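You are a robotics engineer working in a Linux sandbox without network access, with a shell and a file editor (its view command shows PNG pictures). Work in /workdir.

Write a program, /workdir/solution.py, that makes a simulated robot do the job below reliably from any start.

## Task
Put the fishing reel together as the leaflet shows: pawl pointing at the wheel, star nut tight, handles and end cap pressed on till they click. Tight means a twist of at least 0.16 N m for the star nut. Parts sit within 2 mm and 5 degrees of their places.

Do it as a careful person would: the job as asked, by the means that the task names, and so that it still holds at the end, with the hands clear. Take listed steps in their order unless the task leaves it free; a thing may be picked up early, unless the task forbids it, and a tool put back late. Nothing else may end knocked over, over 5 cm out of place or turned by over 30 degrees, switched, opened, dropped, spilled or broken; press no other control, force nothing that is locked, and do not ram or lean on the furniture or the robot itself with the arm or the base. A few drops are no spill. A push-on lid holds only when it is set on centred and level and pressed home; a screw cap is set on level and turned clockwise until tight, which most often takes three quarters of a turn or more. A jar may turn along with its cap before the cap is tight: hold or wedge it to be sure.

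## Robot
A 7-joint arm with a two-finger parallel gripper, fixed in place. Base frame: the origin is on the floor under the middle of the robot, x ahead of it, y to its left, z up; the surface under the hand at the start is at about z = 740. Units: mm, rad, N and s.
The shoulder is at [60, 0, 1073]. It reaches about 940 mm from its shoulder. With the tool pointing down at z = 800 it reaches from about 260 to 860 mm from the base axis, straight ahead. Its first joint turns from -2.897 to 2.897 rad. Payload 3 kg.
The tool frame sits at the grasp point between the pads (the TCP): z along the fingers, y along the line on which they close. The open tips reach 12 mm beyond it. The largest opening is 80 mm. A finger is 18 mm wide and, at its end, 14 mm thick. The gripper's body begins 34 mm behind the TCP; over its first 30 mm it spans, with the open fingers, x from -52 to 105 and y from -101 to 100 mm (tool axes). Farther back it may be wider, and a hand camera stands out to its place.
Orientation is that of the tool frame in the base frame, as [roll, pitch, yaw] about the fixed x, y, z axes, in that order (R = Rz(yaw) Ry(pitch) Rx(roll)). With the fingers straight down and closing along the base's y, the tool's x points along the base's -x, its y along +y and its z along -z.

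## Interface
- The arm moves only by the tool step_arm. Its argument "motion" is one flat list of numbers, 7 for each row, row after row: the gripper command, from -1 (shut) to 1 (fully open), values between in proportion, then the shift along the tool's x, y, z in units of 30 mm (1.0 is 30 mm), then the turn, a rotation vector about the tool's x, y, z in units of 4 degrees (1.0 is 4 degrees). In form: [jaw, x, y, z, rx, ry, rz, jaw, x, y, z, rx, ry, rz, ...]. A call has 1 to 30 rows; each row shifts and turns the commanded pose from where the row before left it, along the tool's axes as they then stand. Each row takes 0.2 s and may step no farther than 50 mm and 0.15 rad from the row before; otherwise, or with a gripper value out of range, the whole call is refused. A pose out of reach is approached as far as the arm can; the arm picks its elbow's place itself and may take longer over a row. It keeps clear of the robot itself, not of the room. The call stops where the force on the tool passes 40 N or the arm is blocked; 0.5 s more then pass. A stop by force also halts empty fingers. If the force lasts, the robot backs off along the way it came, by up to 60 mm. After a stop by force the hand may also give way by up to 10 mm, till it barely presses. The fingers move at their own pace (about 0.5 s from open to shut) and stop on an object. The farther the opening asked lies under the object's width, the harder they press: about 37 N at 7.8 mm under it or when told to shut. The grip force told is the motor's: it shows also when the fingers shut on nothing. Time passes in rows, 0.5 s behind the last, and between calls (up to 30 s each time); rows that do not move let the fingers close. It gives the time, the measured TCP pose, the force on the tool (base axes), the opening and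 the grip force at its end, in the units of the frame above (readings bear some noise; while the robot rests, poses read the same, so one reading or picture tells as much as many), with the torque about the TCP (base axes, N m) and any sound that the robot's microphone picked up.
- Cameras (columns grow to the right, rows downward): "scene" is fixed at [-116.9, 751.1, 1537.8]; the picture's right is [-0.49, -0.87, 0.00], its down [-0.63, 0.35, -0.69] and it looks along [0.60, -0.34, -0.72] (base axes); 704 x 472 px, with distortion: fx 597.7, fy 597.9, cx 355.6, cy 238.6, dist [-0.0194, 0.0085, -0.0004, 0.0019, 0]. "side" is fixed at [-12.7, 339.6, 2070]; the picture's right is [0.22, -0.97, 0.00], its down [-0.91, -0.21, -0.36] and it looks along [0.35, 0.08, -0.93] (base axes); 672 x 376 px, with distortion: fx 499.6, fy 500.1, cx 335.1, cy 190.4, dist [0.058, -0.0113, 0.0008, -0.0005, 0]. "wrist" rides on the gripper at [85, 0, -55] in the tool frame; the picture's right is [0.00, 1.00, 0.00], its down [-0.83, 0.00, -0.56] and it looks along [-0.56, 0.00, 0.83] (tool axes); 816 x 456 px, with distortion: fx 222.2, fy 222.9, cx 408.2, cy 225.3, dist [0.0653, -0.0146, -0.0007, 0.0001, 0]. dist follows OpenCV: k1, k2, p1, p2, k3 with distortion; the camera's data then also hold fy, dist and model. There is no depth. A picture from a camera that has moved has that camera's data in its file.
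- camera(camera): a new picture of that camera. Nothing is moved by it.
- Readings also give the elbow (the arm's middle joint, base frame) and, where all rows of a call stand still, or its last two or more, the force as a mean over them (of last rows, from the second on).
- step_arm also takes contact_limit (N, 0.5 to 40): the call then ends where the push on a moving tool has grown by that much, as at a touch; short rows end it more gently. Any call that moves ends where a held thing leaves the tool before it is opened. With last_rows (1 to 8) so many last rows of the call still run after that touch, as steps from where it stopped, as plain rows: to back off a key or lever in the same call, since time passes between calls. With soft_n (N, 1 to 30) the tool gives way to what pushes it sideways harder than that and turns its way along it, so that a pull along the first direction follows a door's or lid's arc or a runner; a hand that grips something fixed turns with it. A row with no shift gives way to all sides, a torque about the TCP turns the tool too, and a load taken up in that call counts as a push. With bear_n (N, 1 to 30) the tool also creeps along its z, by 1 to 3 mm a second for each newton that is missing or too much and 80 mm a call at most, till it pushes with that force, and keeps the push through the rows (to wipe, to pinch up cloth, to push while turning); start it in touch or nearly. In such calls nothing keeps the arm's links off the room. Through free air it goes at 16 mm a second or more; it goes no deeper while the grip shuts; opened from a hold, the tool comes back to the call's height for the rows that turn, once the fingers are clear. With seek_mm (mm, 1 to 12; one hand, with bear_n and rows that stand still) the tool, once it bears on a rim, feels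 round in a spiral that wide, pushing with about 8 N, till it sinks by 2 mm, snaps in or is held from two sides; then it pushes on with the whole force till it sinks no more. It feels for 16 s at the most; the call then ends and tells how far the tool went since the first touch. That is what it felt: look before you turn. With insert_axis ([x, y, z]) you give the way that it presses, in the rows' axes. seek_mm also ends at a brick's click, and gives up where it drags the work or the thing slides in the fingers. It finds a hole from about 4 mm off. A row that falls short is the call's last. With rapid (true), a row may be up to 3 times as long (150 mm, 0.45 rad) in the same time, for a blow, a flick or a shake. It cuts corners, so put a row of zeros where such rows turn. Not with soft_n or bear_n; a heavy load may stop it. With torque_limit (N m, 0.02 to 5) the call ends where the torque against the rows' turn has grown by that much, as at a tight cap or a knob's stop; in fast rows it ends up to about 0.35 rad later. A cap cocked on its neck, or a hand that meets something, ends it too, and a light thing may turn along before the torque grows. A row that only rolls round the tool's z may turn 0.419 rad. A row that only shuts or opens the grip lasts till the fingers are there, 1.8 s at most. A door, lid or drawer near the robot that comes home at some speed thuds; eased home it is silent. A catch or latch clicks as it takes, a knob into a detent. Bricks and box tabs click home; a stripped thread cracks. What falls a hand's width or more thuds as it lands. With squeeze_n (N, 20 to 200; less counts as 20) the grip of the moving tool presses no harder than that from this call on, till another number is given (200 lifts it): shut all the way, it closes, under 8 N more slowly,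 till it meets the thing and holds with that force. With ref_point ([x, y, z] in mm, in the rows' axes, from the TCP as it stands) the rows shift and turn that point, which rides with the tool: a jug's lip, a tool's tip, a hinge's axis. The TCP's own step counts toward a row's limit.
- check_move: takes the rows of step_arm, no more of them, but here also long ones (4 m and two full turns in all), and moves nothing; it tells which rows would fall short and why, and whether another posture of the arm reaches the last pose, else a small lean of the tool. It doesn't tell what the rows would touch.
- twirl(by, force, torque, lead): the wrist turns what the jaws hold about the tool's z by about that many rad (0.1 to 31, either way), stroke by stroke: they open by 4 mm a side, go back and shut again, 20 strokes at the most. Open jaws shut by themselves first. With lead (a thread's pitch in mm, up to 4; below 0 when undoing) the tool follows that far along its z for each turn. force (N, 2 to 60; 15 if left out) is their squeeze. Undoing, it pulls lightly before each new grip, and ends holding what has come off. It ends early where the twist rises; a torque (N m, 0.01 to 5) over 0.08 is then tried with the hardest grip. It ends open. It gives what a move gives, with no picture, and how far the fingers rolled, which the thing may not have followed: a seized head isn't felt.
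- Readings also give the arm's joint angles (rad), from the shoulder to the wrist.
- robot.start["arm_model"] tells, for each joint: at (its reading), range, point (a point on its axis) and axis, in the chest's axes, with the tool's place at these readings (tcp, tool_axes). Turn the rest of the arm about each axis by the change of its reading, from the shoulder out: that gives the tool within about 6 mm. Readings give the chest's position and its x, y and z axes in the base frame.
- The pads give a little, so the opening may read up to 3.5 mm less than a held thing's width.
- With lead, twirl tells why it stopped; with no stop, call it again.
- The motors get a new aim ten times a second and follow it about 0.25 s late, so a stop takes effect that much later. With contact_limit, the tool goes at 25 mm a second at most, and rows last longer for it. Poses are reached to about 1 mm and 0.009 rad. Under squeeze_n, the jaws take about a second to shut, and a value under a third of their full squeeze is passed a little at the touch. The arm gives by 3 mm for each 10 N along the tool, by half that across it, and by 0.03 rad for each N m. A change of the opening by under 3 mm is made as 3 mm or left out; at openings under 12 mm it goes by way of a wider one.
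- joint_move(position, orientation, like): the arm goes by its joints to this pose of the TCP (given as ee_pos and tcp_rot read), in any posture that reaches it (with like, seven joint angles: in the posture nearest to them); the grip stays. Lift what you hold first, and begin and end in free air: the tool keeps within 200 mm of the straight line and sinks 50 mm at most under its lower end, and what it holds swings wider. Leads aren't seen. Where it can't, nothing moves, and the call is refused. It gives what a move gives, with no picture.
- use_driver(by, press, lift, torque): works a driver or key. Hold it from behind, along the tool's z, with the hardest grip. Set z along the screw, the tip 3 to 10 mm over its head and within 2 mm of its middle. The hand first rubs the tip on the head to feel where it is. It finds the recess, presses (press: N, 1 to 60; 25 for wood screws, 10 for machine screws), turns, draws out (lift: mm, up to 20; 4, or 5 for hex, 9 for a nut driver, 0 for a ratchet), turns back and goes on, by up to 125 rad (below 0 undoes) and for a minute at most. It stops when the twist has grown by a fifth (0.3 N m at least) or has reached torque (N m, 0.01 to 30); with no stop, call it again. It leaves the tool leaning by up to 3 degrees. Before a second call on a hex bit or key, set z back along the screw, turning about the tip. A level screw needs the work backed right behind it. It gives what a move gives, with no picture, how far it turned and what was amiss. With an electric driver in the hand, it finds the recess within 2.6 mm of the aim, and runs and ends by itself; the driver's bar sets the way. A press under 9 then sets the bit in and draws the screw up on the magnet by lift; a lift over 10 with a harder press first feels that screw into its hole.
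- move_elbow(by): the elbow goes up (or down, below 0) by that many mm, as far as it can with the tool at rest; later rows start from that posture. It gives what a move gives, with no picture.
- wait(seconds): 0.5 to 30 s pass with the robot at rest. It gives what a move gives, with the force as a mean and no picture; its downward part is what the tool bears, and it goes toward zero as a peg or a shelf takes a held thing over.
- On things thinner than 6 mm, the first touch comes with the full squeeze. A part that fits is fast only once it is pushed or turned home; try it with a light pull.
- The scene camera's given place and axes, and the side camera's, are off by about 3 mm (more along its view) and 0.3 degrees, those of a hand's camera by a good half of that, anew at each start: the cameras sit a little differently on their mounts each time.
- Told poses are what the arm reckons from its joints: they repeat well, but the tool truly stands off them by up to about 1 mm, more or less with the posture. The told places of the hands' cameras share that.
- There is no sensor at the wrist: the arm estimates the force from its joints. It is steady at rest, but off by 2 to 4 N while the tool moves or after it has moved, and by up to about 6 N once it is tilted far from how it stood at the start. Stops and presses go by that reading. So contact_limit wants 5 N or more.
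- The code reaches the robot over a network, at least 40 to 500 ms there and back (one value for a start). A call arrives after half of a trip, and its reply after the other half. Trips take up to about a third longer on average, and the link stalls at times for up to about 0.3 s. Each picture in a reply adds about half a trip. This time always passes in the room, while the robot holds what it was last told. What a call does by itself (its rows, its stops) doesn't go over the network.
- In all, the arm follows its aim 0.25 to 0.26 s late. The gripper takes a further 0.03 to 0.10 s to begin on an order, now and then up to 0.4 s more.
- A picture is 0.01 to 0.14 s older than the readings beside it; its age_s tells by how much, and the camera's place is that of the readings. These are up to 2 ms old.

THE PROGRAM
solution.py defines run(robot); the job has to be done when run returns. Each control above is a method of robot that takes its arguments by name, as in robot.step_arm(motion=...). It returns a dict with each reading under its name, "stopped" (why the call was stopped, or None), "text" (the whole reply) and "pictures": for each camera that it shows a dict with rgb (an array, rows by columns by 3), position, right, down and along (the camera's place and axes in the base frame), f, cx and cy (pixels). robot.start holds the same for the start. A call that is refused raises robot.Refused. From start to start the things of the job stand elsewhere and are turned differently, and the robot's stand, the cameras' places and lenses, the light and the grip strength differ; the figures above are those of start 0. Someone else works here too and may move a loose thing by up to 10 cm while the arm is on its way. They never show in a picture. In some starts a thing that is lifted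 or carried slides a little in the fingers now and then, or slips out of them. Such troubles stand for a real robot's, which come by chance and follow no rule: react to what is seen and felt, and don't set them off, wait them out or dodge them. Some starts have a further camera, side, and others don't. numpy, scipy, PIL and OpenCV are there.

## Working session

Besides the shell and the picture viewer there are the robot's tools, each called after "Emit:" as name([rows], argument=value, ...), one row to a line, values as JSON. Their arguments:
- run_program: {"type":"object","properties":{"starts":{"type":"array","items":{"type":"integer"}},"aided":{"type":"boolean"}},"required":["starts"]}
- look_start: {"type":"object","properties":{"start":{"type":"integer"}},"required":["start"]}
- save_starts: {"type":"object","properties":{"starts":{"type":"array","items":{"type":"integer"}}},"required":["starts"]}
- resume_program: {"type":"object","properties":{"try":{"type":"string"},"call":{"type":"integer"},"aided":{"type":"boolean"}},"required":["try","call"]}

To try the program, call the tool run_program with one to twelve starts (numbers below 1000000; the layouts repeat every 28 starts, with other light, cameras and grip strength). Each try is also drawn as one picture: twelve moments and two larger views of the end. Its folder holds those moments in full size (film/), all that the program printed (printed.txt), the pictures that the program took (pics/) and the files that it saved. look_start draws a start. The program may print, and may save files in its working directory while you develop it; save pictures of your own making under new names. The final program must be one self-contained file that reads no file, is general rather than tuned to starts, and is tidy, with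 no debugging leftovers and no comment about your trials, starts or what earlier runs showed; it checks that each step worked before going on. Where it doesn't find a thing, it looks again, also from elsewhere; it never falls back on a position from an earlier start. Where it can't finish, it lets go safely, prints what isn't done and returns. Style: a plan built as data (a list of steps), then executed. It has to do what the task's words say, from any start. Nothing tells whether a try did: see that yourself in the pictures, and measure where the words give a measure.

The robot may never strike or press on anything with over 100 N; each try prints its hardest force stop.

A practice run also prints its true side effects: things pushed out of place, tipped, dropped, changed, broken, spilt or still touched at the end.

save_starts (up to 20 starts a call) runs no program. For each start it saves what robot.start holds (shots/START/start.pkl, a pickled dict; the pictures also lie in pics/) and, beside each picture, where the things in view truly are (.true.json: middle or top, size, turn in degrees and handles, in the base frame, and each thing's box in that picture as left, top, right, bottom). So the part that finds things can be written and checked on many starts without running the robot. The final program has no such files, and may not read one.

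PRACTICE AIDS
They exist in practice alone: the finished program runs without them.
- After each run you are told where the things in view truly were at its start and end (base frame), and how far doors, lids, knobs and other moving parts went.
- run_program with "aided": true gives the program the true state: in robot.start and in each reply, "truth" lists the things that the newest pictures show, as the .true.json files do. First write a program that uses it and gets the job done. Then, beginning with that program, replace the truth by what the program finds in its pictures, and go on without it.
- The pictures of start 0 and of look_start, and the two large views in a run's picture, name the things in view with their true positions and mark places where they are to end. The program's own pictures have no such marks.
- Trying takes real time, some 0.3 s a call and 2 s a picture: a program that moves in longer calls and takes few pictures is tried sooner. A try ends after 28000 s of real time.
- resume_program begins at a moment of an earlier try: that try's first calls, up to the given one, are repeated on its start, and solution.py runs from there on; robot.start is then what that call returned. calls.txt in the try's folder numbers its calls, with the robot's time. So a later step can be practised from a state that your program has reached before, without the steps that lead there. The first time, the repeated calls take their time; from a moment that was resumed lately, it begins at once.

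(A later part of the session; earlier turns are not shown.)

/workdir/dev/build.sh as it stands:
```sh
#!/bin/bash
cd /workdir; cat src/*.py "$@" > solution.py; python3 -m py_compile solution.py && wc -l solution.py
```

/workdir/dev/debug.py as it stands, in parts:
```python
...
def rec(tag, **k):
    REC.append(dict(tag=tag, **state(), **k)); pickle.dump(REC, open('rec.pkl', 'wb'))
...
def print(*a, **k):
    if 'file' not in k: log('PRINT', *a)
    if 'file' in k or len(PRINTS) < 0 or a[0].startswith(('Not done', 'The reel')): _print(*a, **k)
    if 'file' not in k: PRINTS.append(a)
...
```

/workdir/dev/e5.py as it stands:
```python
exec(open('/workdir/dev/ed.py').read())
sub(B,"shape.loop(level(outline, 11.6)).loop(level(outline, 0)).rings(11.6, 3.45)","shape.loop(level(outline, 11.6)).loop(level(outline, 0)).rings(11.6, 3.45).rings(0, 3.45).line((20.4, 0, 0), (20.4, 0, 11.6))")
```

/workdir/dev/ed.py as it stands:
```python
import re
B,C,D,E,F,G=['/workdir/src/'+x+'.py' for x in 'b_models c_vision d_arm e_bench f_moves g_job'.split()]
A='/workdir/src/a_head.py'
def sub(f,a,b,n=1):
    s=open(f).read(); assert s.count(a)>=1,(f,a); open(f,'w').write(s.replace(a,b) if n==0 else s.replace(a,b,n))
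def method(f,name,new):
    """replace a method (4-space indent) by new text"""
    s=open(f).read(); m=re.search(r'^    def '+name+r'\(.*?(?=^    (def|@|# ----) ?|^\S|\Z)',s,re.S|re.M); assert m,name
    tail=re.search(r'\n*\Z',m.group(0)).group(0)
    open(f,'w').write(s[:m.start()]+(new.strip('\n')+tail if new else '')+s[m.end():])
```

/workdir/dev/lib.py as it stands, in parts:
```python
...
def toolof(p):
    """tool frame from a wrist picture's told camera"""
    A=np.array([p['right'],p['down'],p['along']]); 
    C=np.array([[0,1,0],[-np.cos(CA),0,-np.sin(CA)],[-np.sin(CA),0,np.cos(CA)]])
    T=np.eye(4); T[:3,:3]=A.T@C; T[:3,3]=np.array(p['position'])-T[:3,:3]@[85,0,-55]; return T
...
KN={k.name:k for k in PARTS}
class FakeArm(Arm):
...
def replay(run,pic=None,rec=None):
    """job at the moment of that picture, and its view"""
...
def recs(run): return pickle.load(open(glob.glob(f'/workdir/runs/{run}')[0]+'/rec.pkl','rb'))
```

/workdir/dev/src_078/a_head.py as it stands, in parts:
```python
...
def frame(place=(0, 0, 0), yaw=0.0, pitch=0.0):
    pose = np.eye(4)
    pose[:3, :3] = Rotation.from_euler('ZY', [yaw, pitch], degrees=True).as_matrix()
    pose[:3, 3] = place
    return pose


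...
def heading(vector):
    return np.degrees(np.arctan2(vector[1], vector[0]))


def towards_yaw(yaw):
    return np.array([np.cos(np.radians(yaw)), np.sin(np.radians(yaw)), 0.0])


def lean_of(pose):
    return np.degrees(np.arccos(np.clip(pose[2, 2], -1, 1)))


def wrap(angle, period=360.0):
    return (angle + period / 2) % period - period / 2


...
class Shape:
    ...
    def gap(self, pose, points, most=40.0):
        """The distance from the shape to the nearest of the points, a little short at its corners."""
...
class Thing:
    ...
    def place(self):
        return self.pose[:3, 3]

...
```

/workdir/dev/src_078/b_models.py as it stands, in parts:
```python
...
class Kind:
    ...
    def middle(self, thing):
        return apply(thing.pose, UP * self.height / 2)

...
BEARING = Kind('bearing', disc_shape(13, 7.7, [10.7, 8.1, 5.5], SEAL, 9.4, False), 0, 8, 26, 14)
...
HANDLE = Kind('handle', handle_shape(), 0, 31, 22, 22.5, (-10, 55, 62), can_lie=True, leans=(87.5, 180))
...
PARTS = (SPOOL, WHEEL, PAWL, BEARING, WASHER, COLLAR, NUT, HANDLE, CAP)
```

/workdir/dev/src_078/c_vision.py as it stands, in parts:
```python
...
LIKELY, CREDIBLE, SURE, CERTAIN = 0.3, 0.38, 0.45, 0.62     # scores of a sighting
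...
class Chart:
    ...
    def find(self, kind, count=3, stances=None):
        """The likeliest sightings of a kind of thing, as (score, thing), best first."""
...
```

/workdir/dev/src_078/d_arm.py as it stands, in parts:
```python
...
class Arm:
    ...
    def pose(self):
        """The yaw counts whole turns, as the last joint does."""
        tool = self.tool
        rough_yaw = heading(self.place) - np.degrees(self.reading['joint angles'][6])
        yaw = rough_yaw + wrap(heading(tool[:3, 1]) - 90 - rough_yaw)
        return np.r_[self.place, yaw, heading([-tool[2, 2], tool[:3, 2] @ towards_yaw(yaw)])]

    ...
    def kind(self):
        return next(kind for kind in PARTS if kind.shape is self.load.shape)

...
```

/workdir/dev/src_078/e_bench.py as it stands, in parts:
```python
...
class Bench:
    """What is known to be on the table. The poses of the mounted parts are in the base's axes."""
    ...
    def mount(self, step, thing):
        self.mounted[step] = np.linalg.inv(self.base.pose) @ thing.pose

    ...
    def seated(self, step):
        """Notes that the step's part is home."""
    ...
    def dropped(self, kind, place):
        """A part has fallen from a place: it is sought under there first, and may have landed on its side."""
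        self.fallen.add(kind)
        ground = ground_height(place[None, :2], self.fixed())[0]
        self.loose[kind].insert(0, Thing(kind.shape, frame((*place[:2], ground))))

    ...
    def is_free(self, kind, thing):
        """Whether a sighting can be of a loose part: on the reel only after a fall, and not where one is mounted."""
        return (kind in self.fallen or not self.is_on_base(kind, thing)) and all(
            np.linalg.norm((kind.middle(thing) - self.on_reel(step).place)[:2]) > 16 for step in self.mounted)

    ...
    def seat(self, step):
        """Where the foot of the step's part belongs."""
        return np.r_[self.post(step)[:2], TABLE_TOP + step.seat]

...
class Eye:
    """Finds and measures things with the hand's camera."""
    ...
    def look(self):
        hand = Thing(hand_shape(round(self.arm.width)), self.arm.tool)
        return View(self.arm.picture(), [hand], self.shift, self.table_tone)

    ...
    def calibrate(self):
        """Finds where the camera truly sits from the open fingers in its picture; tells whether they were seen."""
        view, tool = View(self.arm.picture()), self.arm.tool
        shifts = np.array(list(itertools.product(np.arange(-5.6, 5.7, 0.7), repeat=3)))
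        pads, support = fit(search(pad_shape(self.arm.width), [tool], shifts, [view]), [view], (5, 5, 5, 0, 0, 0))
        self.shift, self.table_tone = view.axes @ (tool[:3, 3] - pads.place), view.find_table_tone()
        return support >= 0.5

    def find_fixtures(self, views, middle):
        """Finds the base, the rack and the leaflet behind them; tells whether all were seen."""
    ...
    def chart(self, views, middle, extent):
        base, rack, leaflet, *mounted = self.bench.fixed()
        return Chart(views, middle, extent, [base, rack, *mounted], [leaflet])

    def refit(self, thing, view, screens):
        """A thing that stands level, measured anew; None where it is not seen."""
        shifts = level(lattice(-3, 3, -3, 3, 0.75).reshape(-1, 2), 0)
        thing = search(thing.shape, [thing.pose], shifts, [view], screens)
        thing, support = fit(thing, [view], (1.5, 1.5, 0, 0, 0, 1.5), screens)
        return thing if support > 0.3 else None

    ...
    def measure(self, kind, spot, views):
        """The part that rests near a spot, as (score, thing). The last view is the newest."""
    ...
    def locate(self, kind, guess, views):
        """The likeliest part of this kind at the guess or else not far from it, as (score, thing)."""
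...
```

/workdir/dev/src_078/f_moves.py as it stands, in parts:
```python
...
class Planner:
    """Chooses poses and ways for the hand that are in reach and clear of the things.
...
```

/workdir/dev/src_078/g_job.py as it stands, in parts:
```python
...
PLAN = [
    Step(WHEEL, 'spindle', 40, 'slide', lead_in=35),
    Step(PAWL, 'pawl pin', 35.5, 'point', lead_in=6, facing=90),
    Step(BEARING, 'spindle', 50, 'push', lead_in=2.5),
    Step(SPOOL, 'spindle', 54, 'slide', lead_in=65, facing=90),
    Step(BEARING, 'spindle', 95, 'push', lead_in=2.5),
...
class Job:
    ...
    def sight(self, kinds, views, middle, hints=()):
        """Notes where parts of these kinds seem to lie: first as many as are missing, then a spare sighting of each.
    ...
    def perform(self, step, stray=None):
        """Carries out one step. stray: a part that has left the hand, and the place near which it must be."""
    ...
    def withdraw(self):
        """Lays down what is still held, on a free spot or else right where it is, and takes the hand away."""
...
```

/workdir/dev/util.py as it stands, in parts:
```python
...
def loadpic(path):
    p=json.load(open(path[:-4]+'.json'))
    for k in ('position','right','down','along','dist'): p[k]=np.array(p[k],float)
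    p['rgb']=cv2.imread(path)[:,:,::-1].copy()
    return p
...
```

View /workdir/viz/a.png

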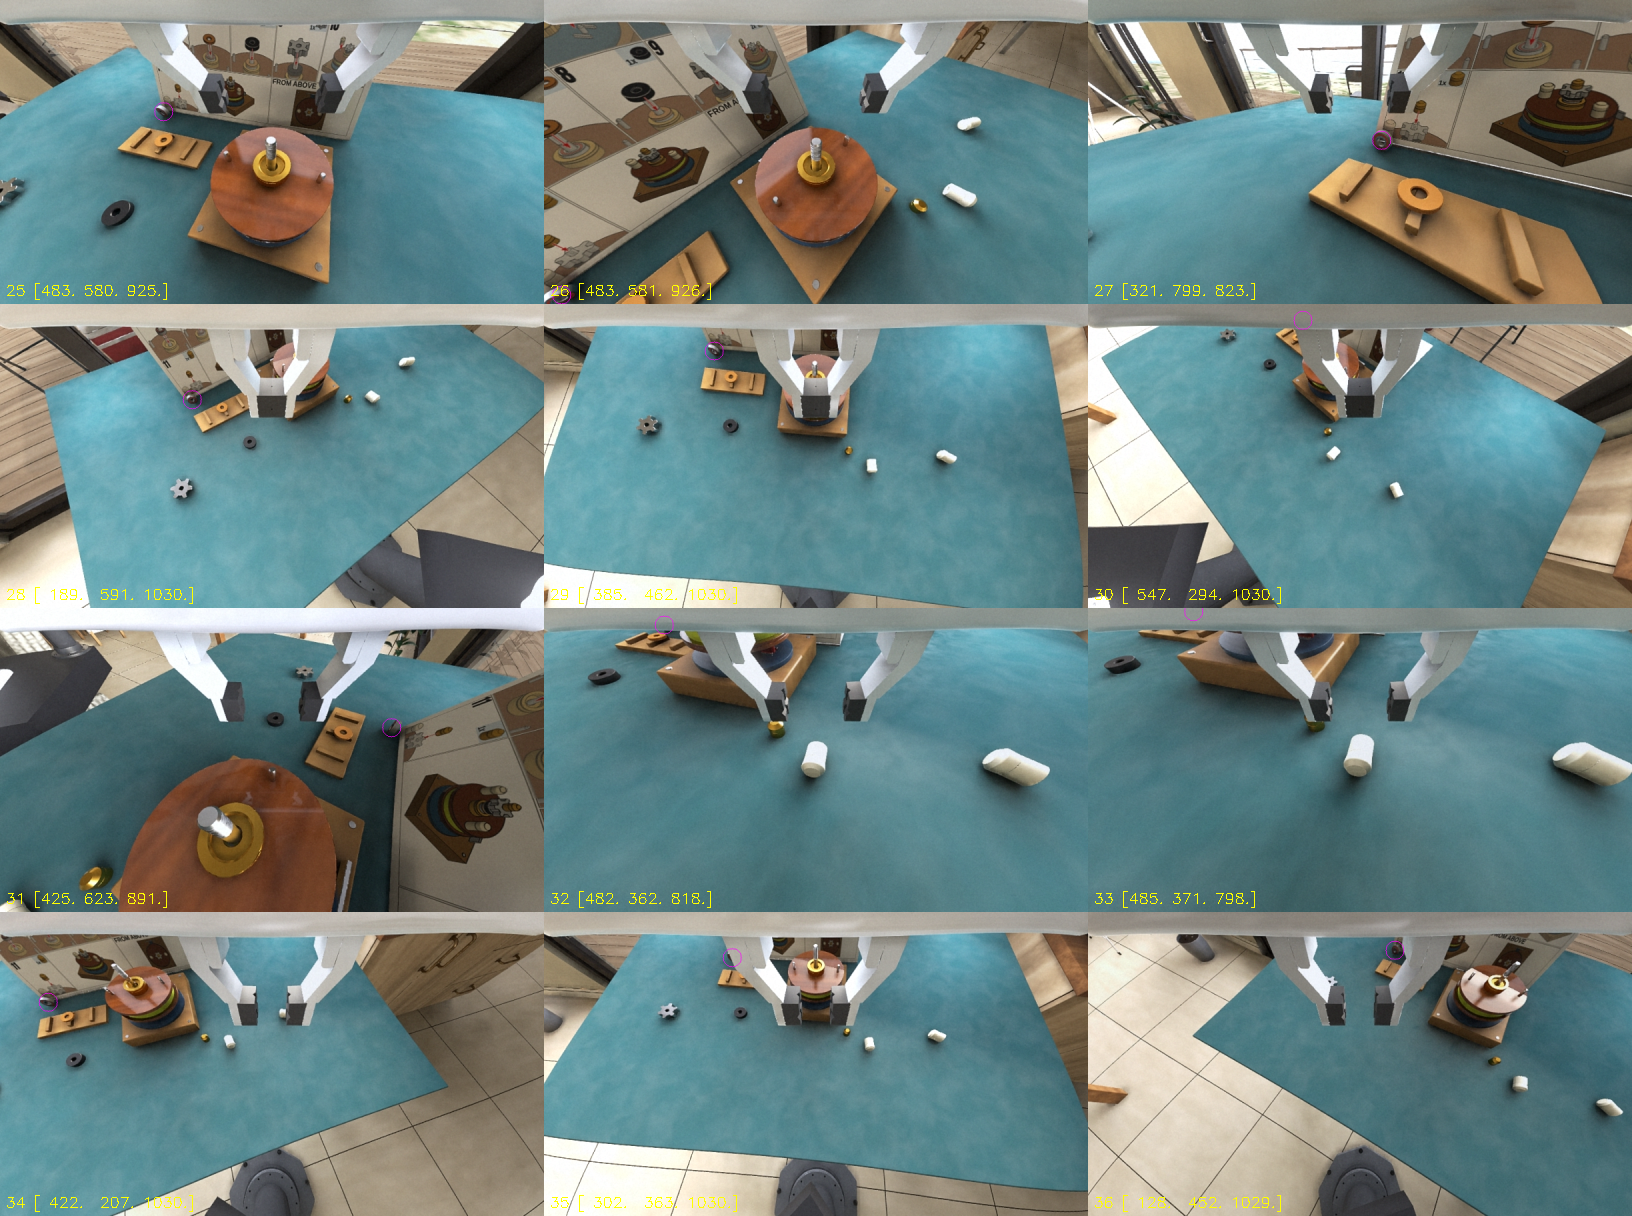

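```bash
cd /workdir && export OMP_NUM_THREADS=1 && cat > dev/t76.py <<'EOF'
exec(open('/workdir/dev/lib.py').read())
d='/workdir/runs/078_start245/'
fs=sorted(glob.glob(d+'pics/*_wrist.png'))
def at(j,n,width=80):
    p=loadpic(fs[n]); T=toolof(p); a=j.arm
    yaw=heading(T[:3,1])-90
    a.reading=dict(ee_pos=T[:3,3].tolist(),tcp_rot=Rotation.from_matrix(T[:3,:3]).as_euler('xyz').tolist(),gripper_width=width,**{'joint angles':[0]*6+[np.radians(wrap(heading(T[:3,3])-yaw))]}); a.pic=p
    return j.eye.look()
j=Job.__new__(Job); j.arm=FakeArm(dict(reading={},opening=80,load=None)); b=j.bench=Bench(); j.eye=Eye(j.arm,b); j.planner=Planner(j.arm,b)
at(j,1); print(j.eye.calibrate(), j.eye.shift)
V=[at(j,n) for n in range(3,8)]; print([toolof(loadpic(fs[n]))[:3,3].round() for n in range(1,9)])
mid=700*towards_yaw(50); print(j.eye.find_fixtures(V[:3],mid), b.base.place,b.base.yaw)
j.sight(list(PARTS),V,mid)
for s in PLAN[:4]:
    b.mount(s,Thing(s.part.shape,frame(b.seat(s),b.base.yaw+(s.facing or 0)))); b.seated(s)
b.loose[BEARING]=[]
print({k.name:[k.middle(t).round().tolist() for t in v] for k,v in b.loose.items()})
b.dropped(BEARING,np.array([318,799,780.]))
if __name__=='__main__':
    v=at(j,27,37); s,t=j.eye.locate(BEARING,b.loose[BEARING][0],[v]); print(27,s,t and (BEARING.middle(t),lean_of(t.pose)))
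    for n in (32,33,44,45,48,49,50,51,52,54,55,58,59):
        v=at(j,n,37); spot=np.r_[j.arm.place[:2],745]; s,t=j.eye.locate(BEARING,Thing(BEARING.shape,frame(spot)),[v])
        if t is None: print(n,None); continue
        s2,t2=j.eye.measure(HANDLE,BEARING.middle(t),[v])
        print(n,round(s,2),BEARING.middle(t).round(),round(lean_of(t.pose)),'handle',round(s2,2),HANDLE.middle(t2).round(),'gap',round(t2.shape.gap(t2.pose,BEARING.middle(t)[None]),1))
EOF
python3 dev/t76.py
```

```text
True [0.13 1.63 2.39]
[array([ 177.,  429., 1140.]), array([ 180.,  435., 1030.]), array([ 420.,  206., 1028.]), array([ 304.,  361., 1030.]), array([ 129.,  452., 1030.]), array([ 311.,  673., 1029.]), array([ 605.,  427., 1032.]), array([297., 582., 808.])]
True [483.49 580.18 740.  ] 44.8231998298038
{'spool': [], 'click wheel': [], 'pawl': [], 'bearing': [], 'washer': [[357.0, 768.0, 757.0]], 'collar': [[277.0, 670.0, 743.0]], 'star nut': [[128.0, 790.0, 747.0]], 'handle': [[482.0, 363.0, 751.0], [632.0, 269.0, 751.0], [717.0, 659.0, 756.0]], 'end cap': [[466.0, 428.0, 749.0]]}
27 0.507537688442211 (array([363.32, 857.9 , 751.43]), np.float64(40.07978644503894))
32 0.46 [485. 371. 753.] 88 handle 0.75 [481. 364. 751.] gap -7.7
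33 0.46 [488. 368. 753.] 88 handle 0.72 [481. 364. 751.] gap -7.2
44 0.43 [478. 359. 753.] 88 handle 0.67 [483. 364. 751.] gap -3.4
45 0.46 [486. 368. 753.] 88 handle 0.66 [483. 362. 751.] gap -8.0
48 0.4 [487. 363. 753.] 88 handle 0.59 [483. 362. 751.] gap -7.2
49 0.44 [490. 366. 753.] 88 handle 0.68 [483. 362. 751.] gap -7.0
50 0.46 [496. 345. 753.] 88 handle 0.79 [490. 339. 751.] gap -7.0
51 0.48 [495. 345. 753.] 88 handle 0.7 [489. 339. 751.] gap -7.9
52 0.18 [491. 322. 744.] 0 handle 0.74 [496. 314. 751.] gap 1.2
54 0.43 [501. 319. 753.] 88 handle 0.66 [495. 314. 751.] gap -7.5
55 0.45 [500. 319. 753.] 88 handle 0.71 [495. 315. 751.] gap -7.7
58 0.38 [629. 273. 753.] 87 handle 0.67 [630. 269. 751.] gap -0.3
59 0.32 [627. 273. 753.] 87 handle 0.67 [630. 269. 751.] gap -0.5
```

```bash
cd /workdir && export OMP_NUM_THREADS=1 && python3 - <<'EOF'
exec(open('dev/ed.py').read())
method(E,'locate','''
    def identify(self, kind, spot, views):
        """As measure, but nothing is found where the sighting is rather another part that was seen there before."""
        score, thing = self.measure(kind, spot, views)
        if LIKELY < score < CERTAIN:
            middle = kind.middle(thing)
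            for other, things in self.bench.loose.items():
                if other is not kind and any(np.linalg.norm(other.middle(old) - middle) < 30 for old in things):
                    better, rival = self.measure(other, middle, views)
                    if better > score + 0.12 and rival.shape.gap(rival.pose, middle[None]) < 0:
                        return 0.0, None
        return score, thing

    def locate(self, kind, guess, views):
        """The likeliest part of this kind at the guess or else not far from it, as (score, thing)."""
        bench, spot = self.bench, kind.middle(guess)
        if np.linalg.norm(spot - bench.rack.place) < 120:
            bench.rack = self.refit(bench.rack, views[-1], bench.things(bench.rack)[2:]) or bench.rack
        found = [self.identify(kind, spot, views)]
        if found[0][0] < SURE:
            others = [other for _, other in self.chart(views[-1:], spot, 150).find(kind, 2)
                      if bench.is_free(kind, other)]
            found += [self.identify(kind, kind.middle(other), views) for other in others]
        return max(found, key=lambda sighting: sighting[0])
''')
EOF
python3 dev/t76.py | tail -14; ls runs | sed 's/_start.*//' | uniq -c | awk '$1>=6{printf "%s:%s ",$2,$1}'; echo; ls runs/0[4-7]*/rec.pkl | wc -l
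```

```text
27 0.507537688442211 (array([363.32, 857.9 , 751.43]), np.float64(40.07978644503894))
32 0.26 [617. 272. 767.] 31 handle 0.76 [631. 270. 751.] gap 8.0
33 0.25 [616. 274. 765.] 27 handle 0.66 [630. 270. 751.] gap 2.9
44 None
45 0.06 [480. 462. 772.] 0 handle 0.0 [487. 470. 779.] gap -0.8
48 0.16 [515. 515. 836.] 88 handle 0.16 [506. 525. 834.] gap -3.2
49 0.24 [620. 276. 753.] 87 handle 0.67 [630. 270. 751.] gap -2.6
50 0.17 [642. 277. 747.] 16 handle 0.56 [630. 270. 751.] gap 3.9
51 0.3 [617. 271. 766.] 27 handle 0.67 [630. 270. 751.] gap 7.4
52 0.18 [491. 322. 744.] 0 handle 0.74 [496. 314. 751.] gap 1.2
54 0.43 [501. 319. 753.] 88 handle 0.66 [495. 314. 751.] gap -7.5
55 0.45 [500. 319. 753.] 88 handle 0.71 [495. 315. 751.] gap -7.7
58 0.18 [635. 276. 747.] 13 handle 0.67 [630. 269. 751.] gap -0.9
59 0.22 [631. 278. 753.] 88 handle 0.67 [630. 269. 751.] gap -4.1
017:12 018:8 025:6 029:12 034:12 035:12 036:12 037:12 038:12 042:6 043:12 045:12 049:12 050:12 053:12 054:12 055:12 061:12 062:12 075:12 078:12 
108
```

```bash
cd /workdir && export OMP_NUM_THREADS=1 && cat > dev/t77.py <<'EOF'
exec(open('/workdir/dev/lib.py').read())
import os
runs=sorted(os.path.basename(os.path.dirname(f)) for f in glob.glob('/workdir/runs/0[4-7]*/rec.pkl'))[int(sys.argv[1])::2]
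n=m=0
for run in runs:
    try: R=recs(run)
    except Exception: continue
    for r in R:
        if r['tag']!='look' or r['load'] or r['step'] is None or 'home' not in r: continue
        kind=PLAN[r['step']].part; L=r['loose'][kind.name]
        if not L: continue
        spot=kind.middle(Thing(kind.shape,L[0]))
        if np.hypot(*(spot-r['reading']['ee_pos'])[:2])>25 or r['reading']['ee_pos'][2]>960: continue
        n+=1
        near=[k for k,v in r['loose'].items() if k!=kind.name for p in v if np.linalg.norm(KN[k].middle(Thing(None,p))-spot)<45]
        if not near: continue
        m+=1
        try: j,v=replay(run,rec=r)
        except Exception as e: print(run,'skip',e); continue
        s,t=j.eye.measure(kind,spot,[v]); s2,t2=j.eye.identify(kind,spot,[v])
        if t is None or s<LIKELY: continue
        T=[round(np.linalg.norm(kind.middle(t)-u['centre'])) for u in r['truth'] if u['name'].endswith(kind.name.split()[-1])]
        if t2 is None or s<CERTAIN: print(run,r['pic'],kind.name,near,round(s,2),'REJECTED' if t2 is None else 'kept',min(T,default=None),flush=True)
print(n,m)
EOF
(python3 dev/t77.py 0 > /tmp/o0 2>&1 & python3 dev/t77.py 1 > /tmp/o1 2>&1; wait); cat /tmp/o0 /tmp/o1 | cut -c1-130 | tail -70
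```

```text
Still running in the background as job /tmp/bash_jobs.1000/1dcfab9e1907 (pid 22556).
```

```bash
cat /tmp/o0 /tmp/o1 | cut -c1-130 | awk '/REJECTED/{print; r++; next} {k++} END{print "rejected",r,"other lines",k}'; tail -n2 /tmp/o0 /tmp/o1; ps aux | grep t77 | head -3
```

```text
042_start108 50 end cap ['click wheel'] 0.36 REJECTED 360
050_start157 50 bearing ['handle'] 0.46 REJECTED 162
050_start157 80 bearing ['handle'] 0.39 REJECTED 162
rejected 3 other lines 32
==> /tmp/o0 <==
075_start231 16 pawl ['bearing'] 0.36 kept None
1476 89

==> /tmp/o1 <==
054_start181 26 bearing ['washer'] 0.57 kept None
1313 64
agent    22789  0.0  0.0   4320  2688 ?        S    06:44   0:00 grep t77
```

```bash
cd /workdir && export OMP_NUM_THREADS=1 && mkdir -p dev/fake && cat > dev/t78.py <<'EOF'
__name__='x'
exec(open('/workdir/dev/t76.py').read())
at(j,26,60); P=lambda t:t.pose.copy(); b.loose[BEARING]=[]
r=dict(tag='look',pic=26,call=163,base=P(b.base),rack=P(b.rack),leaflet=P(b.leaflet),outline=b.table_outline,loose={k.name:[P(t) for t in v] for k,v in b.loose.items()},
 mounted={PLAN.index(k):v for k,v in b.mounted.items()},load=None,reading=j.arm.reading,opening=60.,shift=j.eye.shift,tone=j.eye.table_tone,truth=[],step=4,home=[0,1,2,3],fallen=[],fits=5)
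pickle.dump([r],open('/workdir/dev/fake/rec.pkl','wb'))
EOF
python3 dev/t78.py >/dev/null && cat > dev/exp.py <<'EOF'
def experiment(j):
    try:
        j.perform(PLAN[4], stray=(BEARING, np.array([318, 799, 780.])))
    except Setback as s:
        print('Not done', s)
    j.withdraw()
EOF
python3 dev/resume.py ../dev/fake 26 dev/exp.py
```

```text
call 163
```

Emit:
resume_program(try="runs/078_start245", call=163)

```text
start 245: the program ran to its end; ended at 2418 s after 694 calls; force stops 0; side effects: none; picture: runs/079_start245/film.png
truly, at the start (base frame, mm): toothed click wheel middle [296.0, 583.0, 745.0], turned 164.0 degrees; ball bearing middle [318.0, 799.0, 759.0], turned -45.0 degrees; wooden spool middle [710.0, 396.0, 763.0], turned -35.0 degrees; ball bearing middle [389.0, 728.0, 759.0], turned -45.0 degrees; leather drag washer middle [356.0, 767.0, 757.0], turned -51.0 degrees; black drag collar middle [276.0, 670.0, 744.0], turned -125.0 degrees; red pawl middle [265.0, 489.0, 746.0], turned -180.0 degrees; star nut middle [127.0, 790.0, 746.0], turned 104.0 degrees; brass end cap middle [464.0, 428.0, 749.0], turned 130.0 degrees; cream handle middle [481.0, 364.0, 751.0], turned 50.0 degrees; cream handle middle [630.0, 269.0, 751.0], turned -70.0 degrees
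truly, at the end (base frame, mm): toothed click wheel middle [481.0, 579.0, 785.0], turned 134.0 degrees; ball bearing middle [366.0, 860.0, 753.0], turned 130.0 degrees; wooden spool middle [482.0, 580.0, 818.0], turned -45.0 degrees; ball bearing middle [481.0, 580.0, 794.0], turned -55.0 degrees; leather drag washer middle [356.0, 767.0, 757.0], turned -51.0 degrees; black drag collar middle [276.0, 670.0, 744.0], turned -125.0 degrees; red pawl middle [506.0, 555.0, 782.0], turned -45.0 degrees; star nut middle [127.0, 790.0, 746.0], turned 104.0 degrees; brass end cap middle [464.0, 428.0, 749.0], turned 130.0 degrees; cream handle middle [481.0, 364.0, 751.0], turned 50.0 degrees; cream handle middle [630.0, 269.0, 751.0], turned -70.0 degrees
Not done gave up after 8 attempts
clock 2417.9 real 2057 cpu 1257
```

```bash
cd /workdir && grep -E "PRINT" runs/079_start245/log.txt | cut -c1-130; echo; sed -n 1,40p runs/079_start245/log.txt | sed 's/np.float64//; s/  */ /g' | cut -c1-140
```

```text
  9 p3 292s PRINT bearing on the spindle: the bearing is out of reach
173 p54 921s PRINT bearing on the spindle: no bearing is seen
229 p64 1039s PRINT bearing on the spindle: the fingers did not close on the bearing
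331 p88 1288s PRINT bearing on the spindle: the fingers did not close on the bearing
478 p130 1689s PRINT bearing on the spindle: the fingers did not close on the bearing
659 p183 2301s PRINT bearing on the spindle: no bearing is seen
672 p187 2322s PRINT bearing on the spindle: the bearing is out of reach
692 p193 2404s PRINT bearing on the spindle: the bearing is out of reach
692 p193 2404s PRINT Not done gave up after 8 attempts

 0 p0 0s STEP 4 bearing on the spindle
 1 p0 0s plan viewing [483.5 580.2 926. 60. 0. ] 
 3 p1 283s base [482.1 580.8 740. ] 44.9
 3 p1 283s inspect 0.25 None None
 4 p1 283s plan viewing [482.1 580.8 926. 0. 0. ] 
 6 p2 287s base [482. 579.6 740. ] 44.9
 6 p2 287s inspect 0.23 None None
 7 p2 287s plan grasp [318. 799. 769. 60. 28.] (True,)
 9 p3 292s measure bearing 1 0.09 [319.6 811. 757.8] lean 32
 9 p3 292s measure bearing 1 0.47 [366.7 858.4 753.2] lean 88
 9 p3 292s plan viewing None 
 9 p3 292s plan grasp None (True,)
 9 p3 292s plan grasp None (False,)
 9 p3 292s plan tipping None 
 9 p3 292s plan pinch None 
 9 p3 292s plan dragging None 
 9 p3 292s PRINT bearing on the spindle: the bearing is out of reach
 18 p6 309s sight {'bearing': [[487.0, 370.0, 741.0], [434.0, 621.0, 823.0]]}
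 18 p6 309s plan grasp None (True,)
 18 p6 309s plan grasp None (False,)
 19 p6 309s plan viewing [486.9 370. 820. 60. 0. ] 
 21 p7 316s measure bearing 1 0.44 [488.7 368.3 753.2] lean 88
 21 p7 316s measure handle 1 0.78 [481.4 363.5 751.4] lean 88
 21 p7 316s measure bearing 1 0.45 [485.3 371.1 753.2] lean 88
 21 p7 316s measure handle 1 0.77 [481.4 363.5 751.4] lean 88
 21 p7 316s measure bearing 1 0.29 [622.8 274.9 753.2] lean 87
 22 p7 316s plan viewing [622.8 274.9 798.2 30. 0. ] 
 25 p8 337s measure bearing 2 0.33 [626.6 272.8 753.2] lean 87
 25 p8 337s measure handle 2 0.75 [630.2 269.6 751.4] lean 88
 25 p8 337s measure bearing 2 0.0 None
 25 p8 337s measure bearing 2 0.37 [626.4 272.9 753.2] lean 87
 25 p8 337s measure handle 2 0.75 [630.2 269.6 751.4] lean 88
 26 p8 337s plan grasp [434.1 621.1 836.7 150. 0. ] (True,)
 29 p9 363s measure bearing 1 0.1 [442.3 607.9 835.9] lean 87
 30 p9 363s plan viewing [442.3 607.9 880.9 120. 0. ] 
 32 p10 369s measure bearing 2 0.05 [433.5 603.9 834.6] lean 44
 41 p13 385s sight {'bearing': [[629.0, 275.0, 740.0], [501.0, 530.0, 823.0]]}
 41 p13 385s plan grasp None (True,)
 41 p13 385s plan grasp None (False,)
 42 p13 385s plan viewing [628.5 274.8 819.1 30. 0. ] 
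```

```bash
cd /workdir && grep -B16 "did not close" runs/079_start245/log.txt | sed 's/np.float64//; s/  */ /g' | cut -c1-130 | grep -v "plan grasp None"
```

```text
212 p64 1024s check: would fall short: row 3, 4 (row 3: the arm would meet the robot's body; short by 92.0 mm and 0.349 rad; anoth
213 p64 1024s check: would fall short: row 4, 5, 6, 7 (row 4: the arm would meet the robot's body; short by 22.0 mm and 0.087 rad;
214 p64 1024s check: would fall short: row 3, 4, 5, 6, 7 (row 3: the arm would meet the robot's body; short by 33.0 mm and 0.14 ra
215 p64 1024s check: would fall short: row 3, 4, 5, 6, 7 (row 3: the arm would meet the robot's body; short by 138.0 mm and 0.506 
216 p64 1024s check: would fall short: row 3, 4 (row 3: the arm would meet the robot's body; short by 114.0 mm and 0.419 rad; anot
217 p64 1024s check: would fall short: row 3, 4, 5, 6, 7 (row 3: the arm would meet the robot's body; short by 138.0 mm and 0.506 
217 p64 1024s plan viewing None 
218 p64 1024s check: would fall short: row 4 (row 4: the arm would meet the robot's body; short by 32.0 mm and 0.07 rad; another p
219 p64 1024s check: would fall short: row 4 (row 4: the arm would meet the robot's body; short by 32.0 mm and 0.07 rad; another p
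220 p64 1024s check: would fall short: row 5, 6, 7, 8, 9, 10, 11 (row 5: the arm would meet the robot's body; short by 13.0 mm and
221 p64 1024s check: would fall short: row 5, 6, 7, 8, 9, 10, 11 (row 5: the arm would meet the robot's body; short by 13.0 mm and
221 p64 1024s plan tipping None 
222 p64 1024s check: would fall short: row 4, 5, 6 (row 4: the arm would meet the robot's body; short by 8.0 mm and 0.0 rad; anoth
223 p64 1024s plan pinch [-201.4 770.7 755.1 105. 14. ] 
229 p64 1039s PRINT bearing on the spindle: the fingers did not close on the bearing
--
317 p86 1236s sight {'bearing': [[491.0, 371.0, 742.0], [635.0, 616.0, 740.0]]}
318 p86 1236s plan grasp [490.5 371.3 757.8 210. -44. ] (False,)
320 p87 1245s measure bearing 1 0.35 [478.7 370.3 753.2] lean 87
320 p87 1245s measure handle 1 0.75 [481.6 364.5 751.4] lean 87
320 p87 1245s measure bearing 1 0.33 [477.8 369.3 753.2] lean 87
320 p87 1245s measure handle 1 0.75 [481.6 364.5 751.4] lean 87
320 p87 1245s measure bearing 1 0.23 [510.3 522. 835.9] lean 88
321 p87 1245s plan viewing [510.3 522. 880.9 60. 0. ] 
323 p88 1267s measure bearing 2 0.2 [518.6 528.1 835.9] lean 87
323 p88 1267s measure bearing 2 0.08 [521.4 594.9 835.9] lean 87
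323 p88 1267s measure bearing 2 0.48 [455.5 609.4 835.9] lean 88
323 p88 1267s plan tipping None 
324 p88 1267s plan pinch [455.6 609.5 836.7 120. 0. ] 
331 p88 1288s PRINT bearing on the spindle: the fingers did not close on the bearing
--
459 p127 1642s measure bearing 1 0.3 [465.9 521.1 835.9] lean 87
459 p127 1642s measure bearing 1 0.34 [449.5 535.4 835.9] lean 87
459 p127 1642s measure bearing 1 0.37 [501.7 536.1 835.9] lean 88
460 p127 1642s plan viewing [501.7 536.1 880.9 90. 0. ] 
462 p128 1649s measure bearing 2 0.2 [506.6 547.8 835.9] lean 88
462 p128 1649s measure bearing 2 0.26 [516.7 529.2 835.9] lean 88
462 p128 1649s measure bearing 2 0.34 [540.2 553.1 835.9] lean 87
463 p128 1649s plan grasp [501.2 529.8 838.2 75. 12. ] (True,)
465 p129 1662s measure bearing 1 0.22 [508.1 526.7 835.9] lean 88
465 p129 1662s measure bearing 1 0.4 [531.9 543.6 835.9] lean 88
465 p129 1662s measure bearing 1 0.35 [439.3 573.4 835.9] lean 88
466 p129 1662s plan viewing [531.9 543.6 880.9 60. 0. ] 
469 p130 1671s measure bearing 2 0.4 [534.7 549.7 835.9] lean 88
471 p130 1671s plan tipping (array([534.7, 549.7, 855. , 84.4, 0. ]), array([379.4, 691.8, 779.8, -45.2, 0. ])) 
478 p130 1689s PRINT bearing on the spindle: the fingers did not close on the bearing
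```

```bash
cd /workdir && python3 - <<'EOF'
exec(open('dev/ed.py').read())
sub(E,'"""As measure, but nothing is found where the sighting is rather another part that was seen there before."""','"""Measures a part near a spot; nothing is found where another part, known to lie there, fits better."""')
EOF
dev/build.sh && cp solution.py dev/solution_080.py && cp -r src dev/src_080 && grep -cE "open\(|pickle|truth" solution.py; awk 'length>120{print FNR}' solution.py; python3 - <<'EOF'
import ast,re,collections
s=open('/workdir/solution.py').read(); t=ast.parse(s)
names=[n.name for n in ast.walk(t) if isinstance(n,(ast.FunctionDef,ast.ClassDef))]+[x.id for n in t.body if isinstance(n,ast.Assign) for tg in n.targets for x in ast.walk(tg) if isinstance(x,ast.Name)]
print('unused:',[n for n in set(names) if len(re.findall(r'\b'+n+r'\b',s))<2])
EOF
grep -n "#" solution.py | grep -v -- "-----"
```

```text
2012 solution.py
0
unused: ['run', '__str__']
209:# Colours as (mean, spread) of [log red/green, log blue/green, log green], less the table's.
210:# Some have several means: matt, gleaming and shaded, or from afar and from close by.
439:LIKELY, CREDIBLE, SURE, CERTAIN = 0.3, 0.38, 0.45, 0.62     # scores of a sighting
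688:PLAY = 11.0         # how much wider than a part the fingers open
689:GIVE = 0.1          # mm for each newton: somewhat less than the arm bends sideways
1199:HOVER = 55.0        # the height over a grasp from which the part is measured
1200:ASTRIDE = 15.0      # the opening with which the fingertips pass down the spindle
1201:PALM_ROOM = 31.0    # how far the grasp point may go below the spindle's top
1484:# Rounds of outlooks over the table: (radius, bearing from the reel's, the tool's yaw from that bearing, tilt).
1493:# Where a hole is sought, one try after the other, along the line of sight: the camera is least sure of that.
1496:SEAT_DOUBT = 3.5    # how far above its seat a part that is home may be seen or felt
1524:    # ---- finding things
1608:    # ---- taking and laying down
1754:    # ---- mounting
1955:    # ---- carrying the plan out
```

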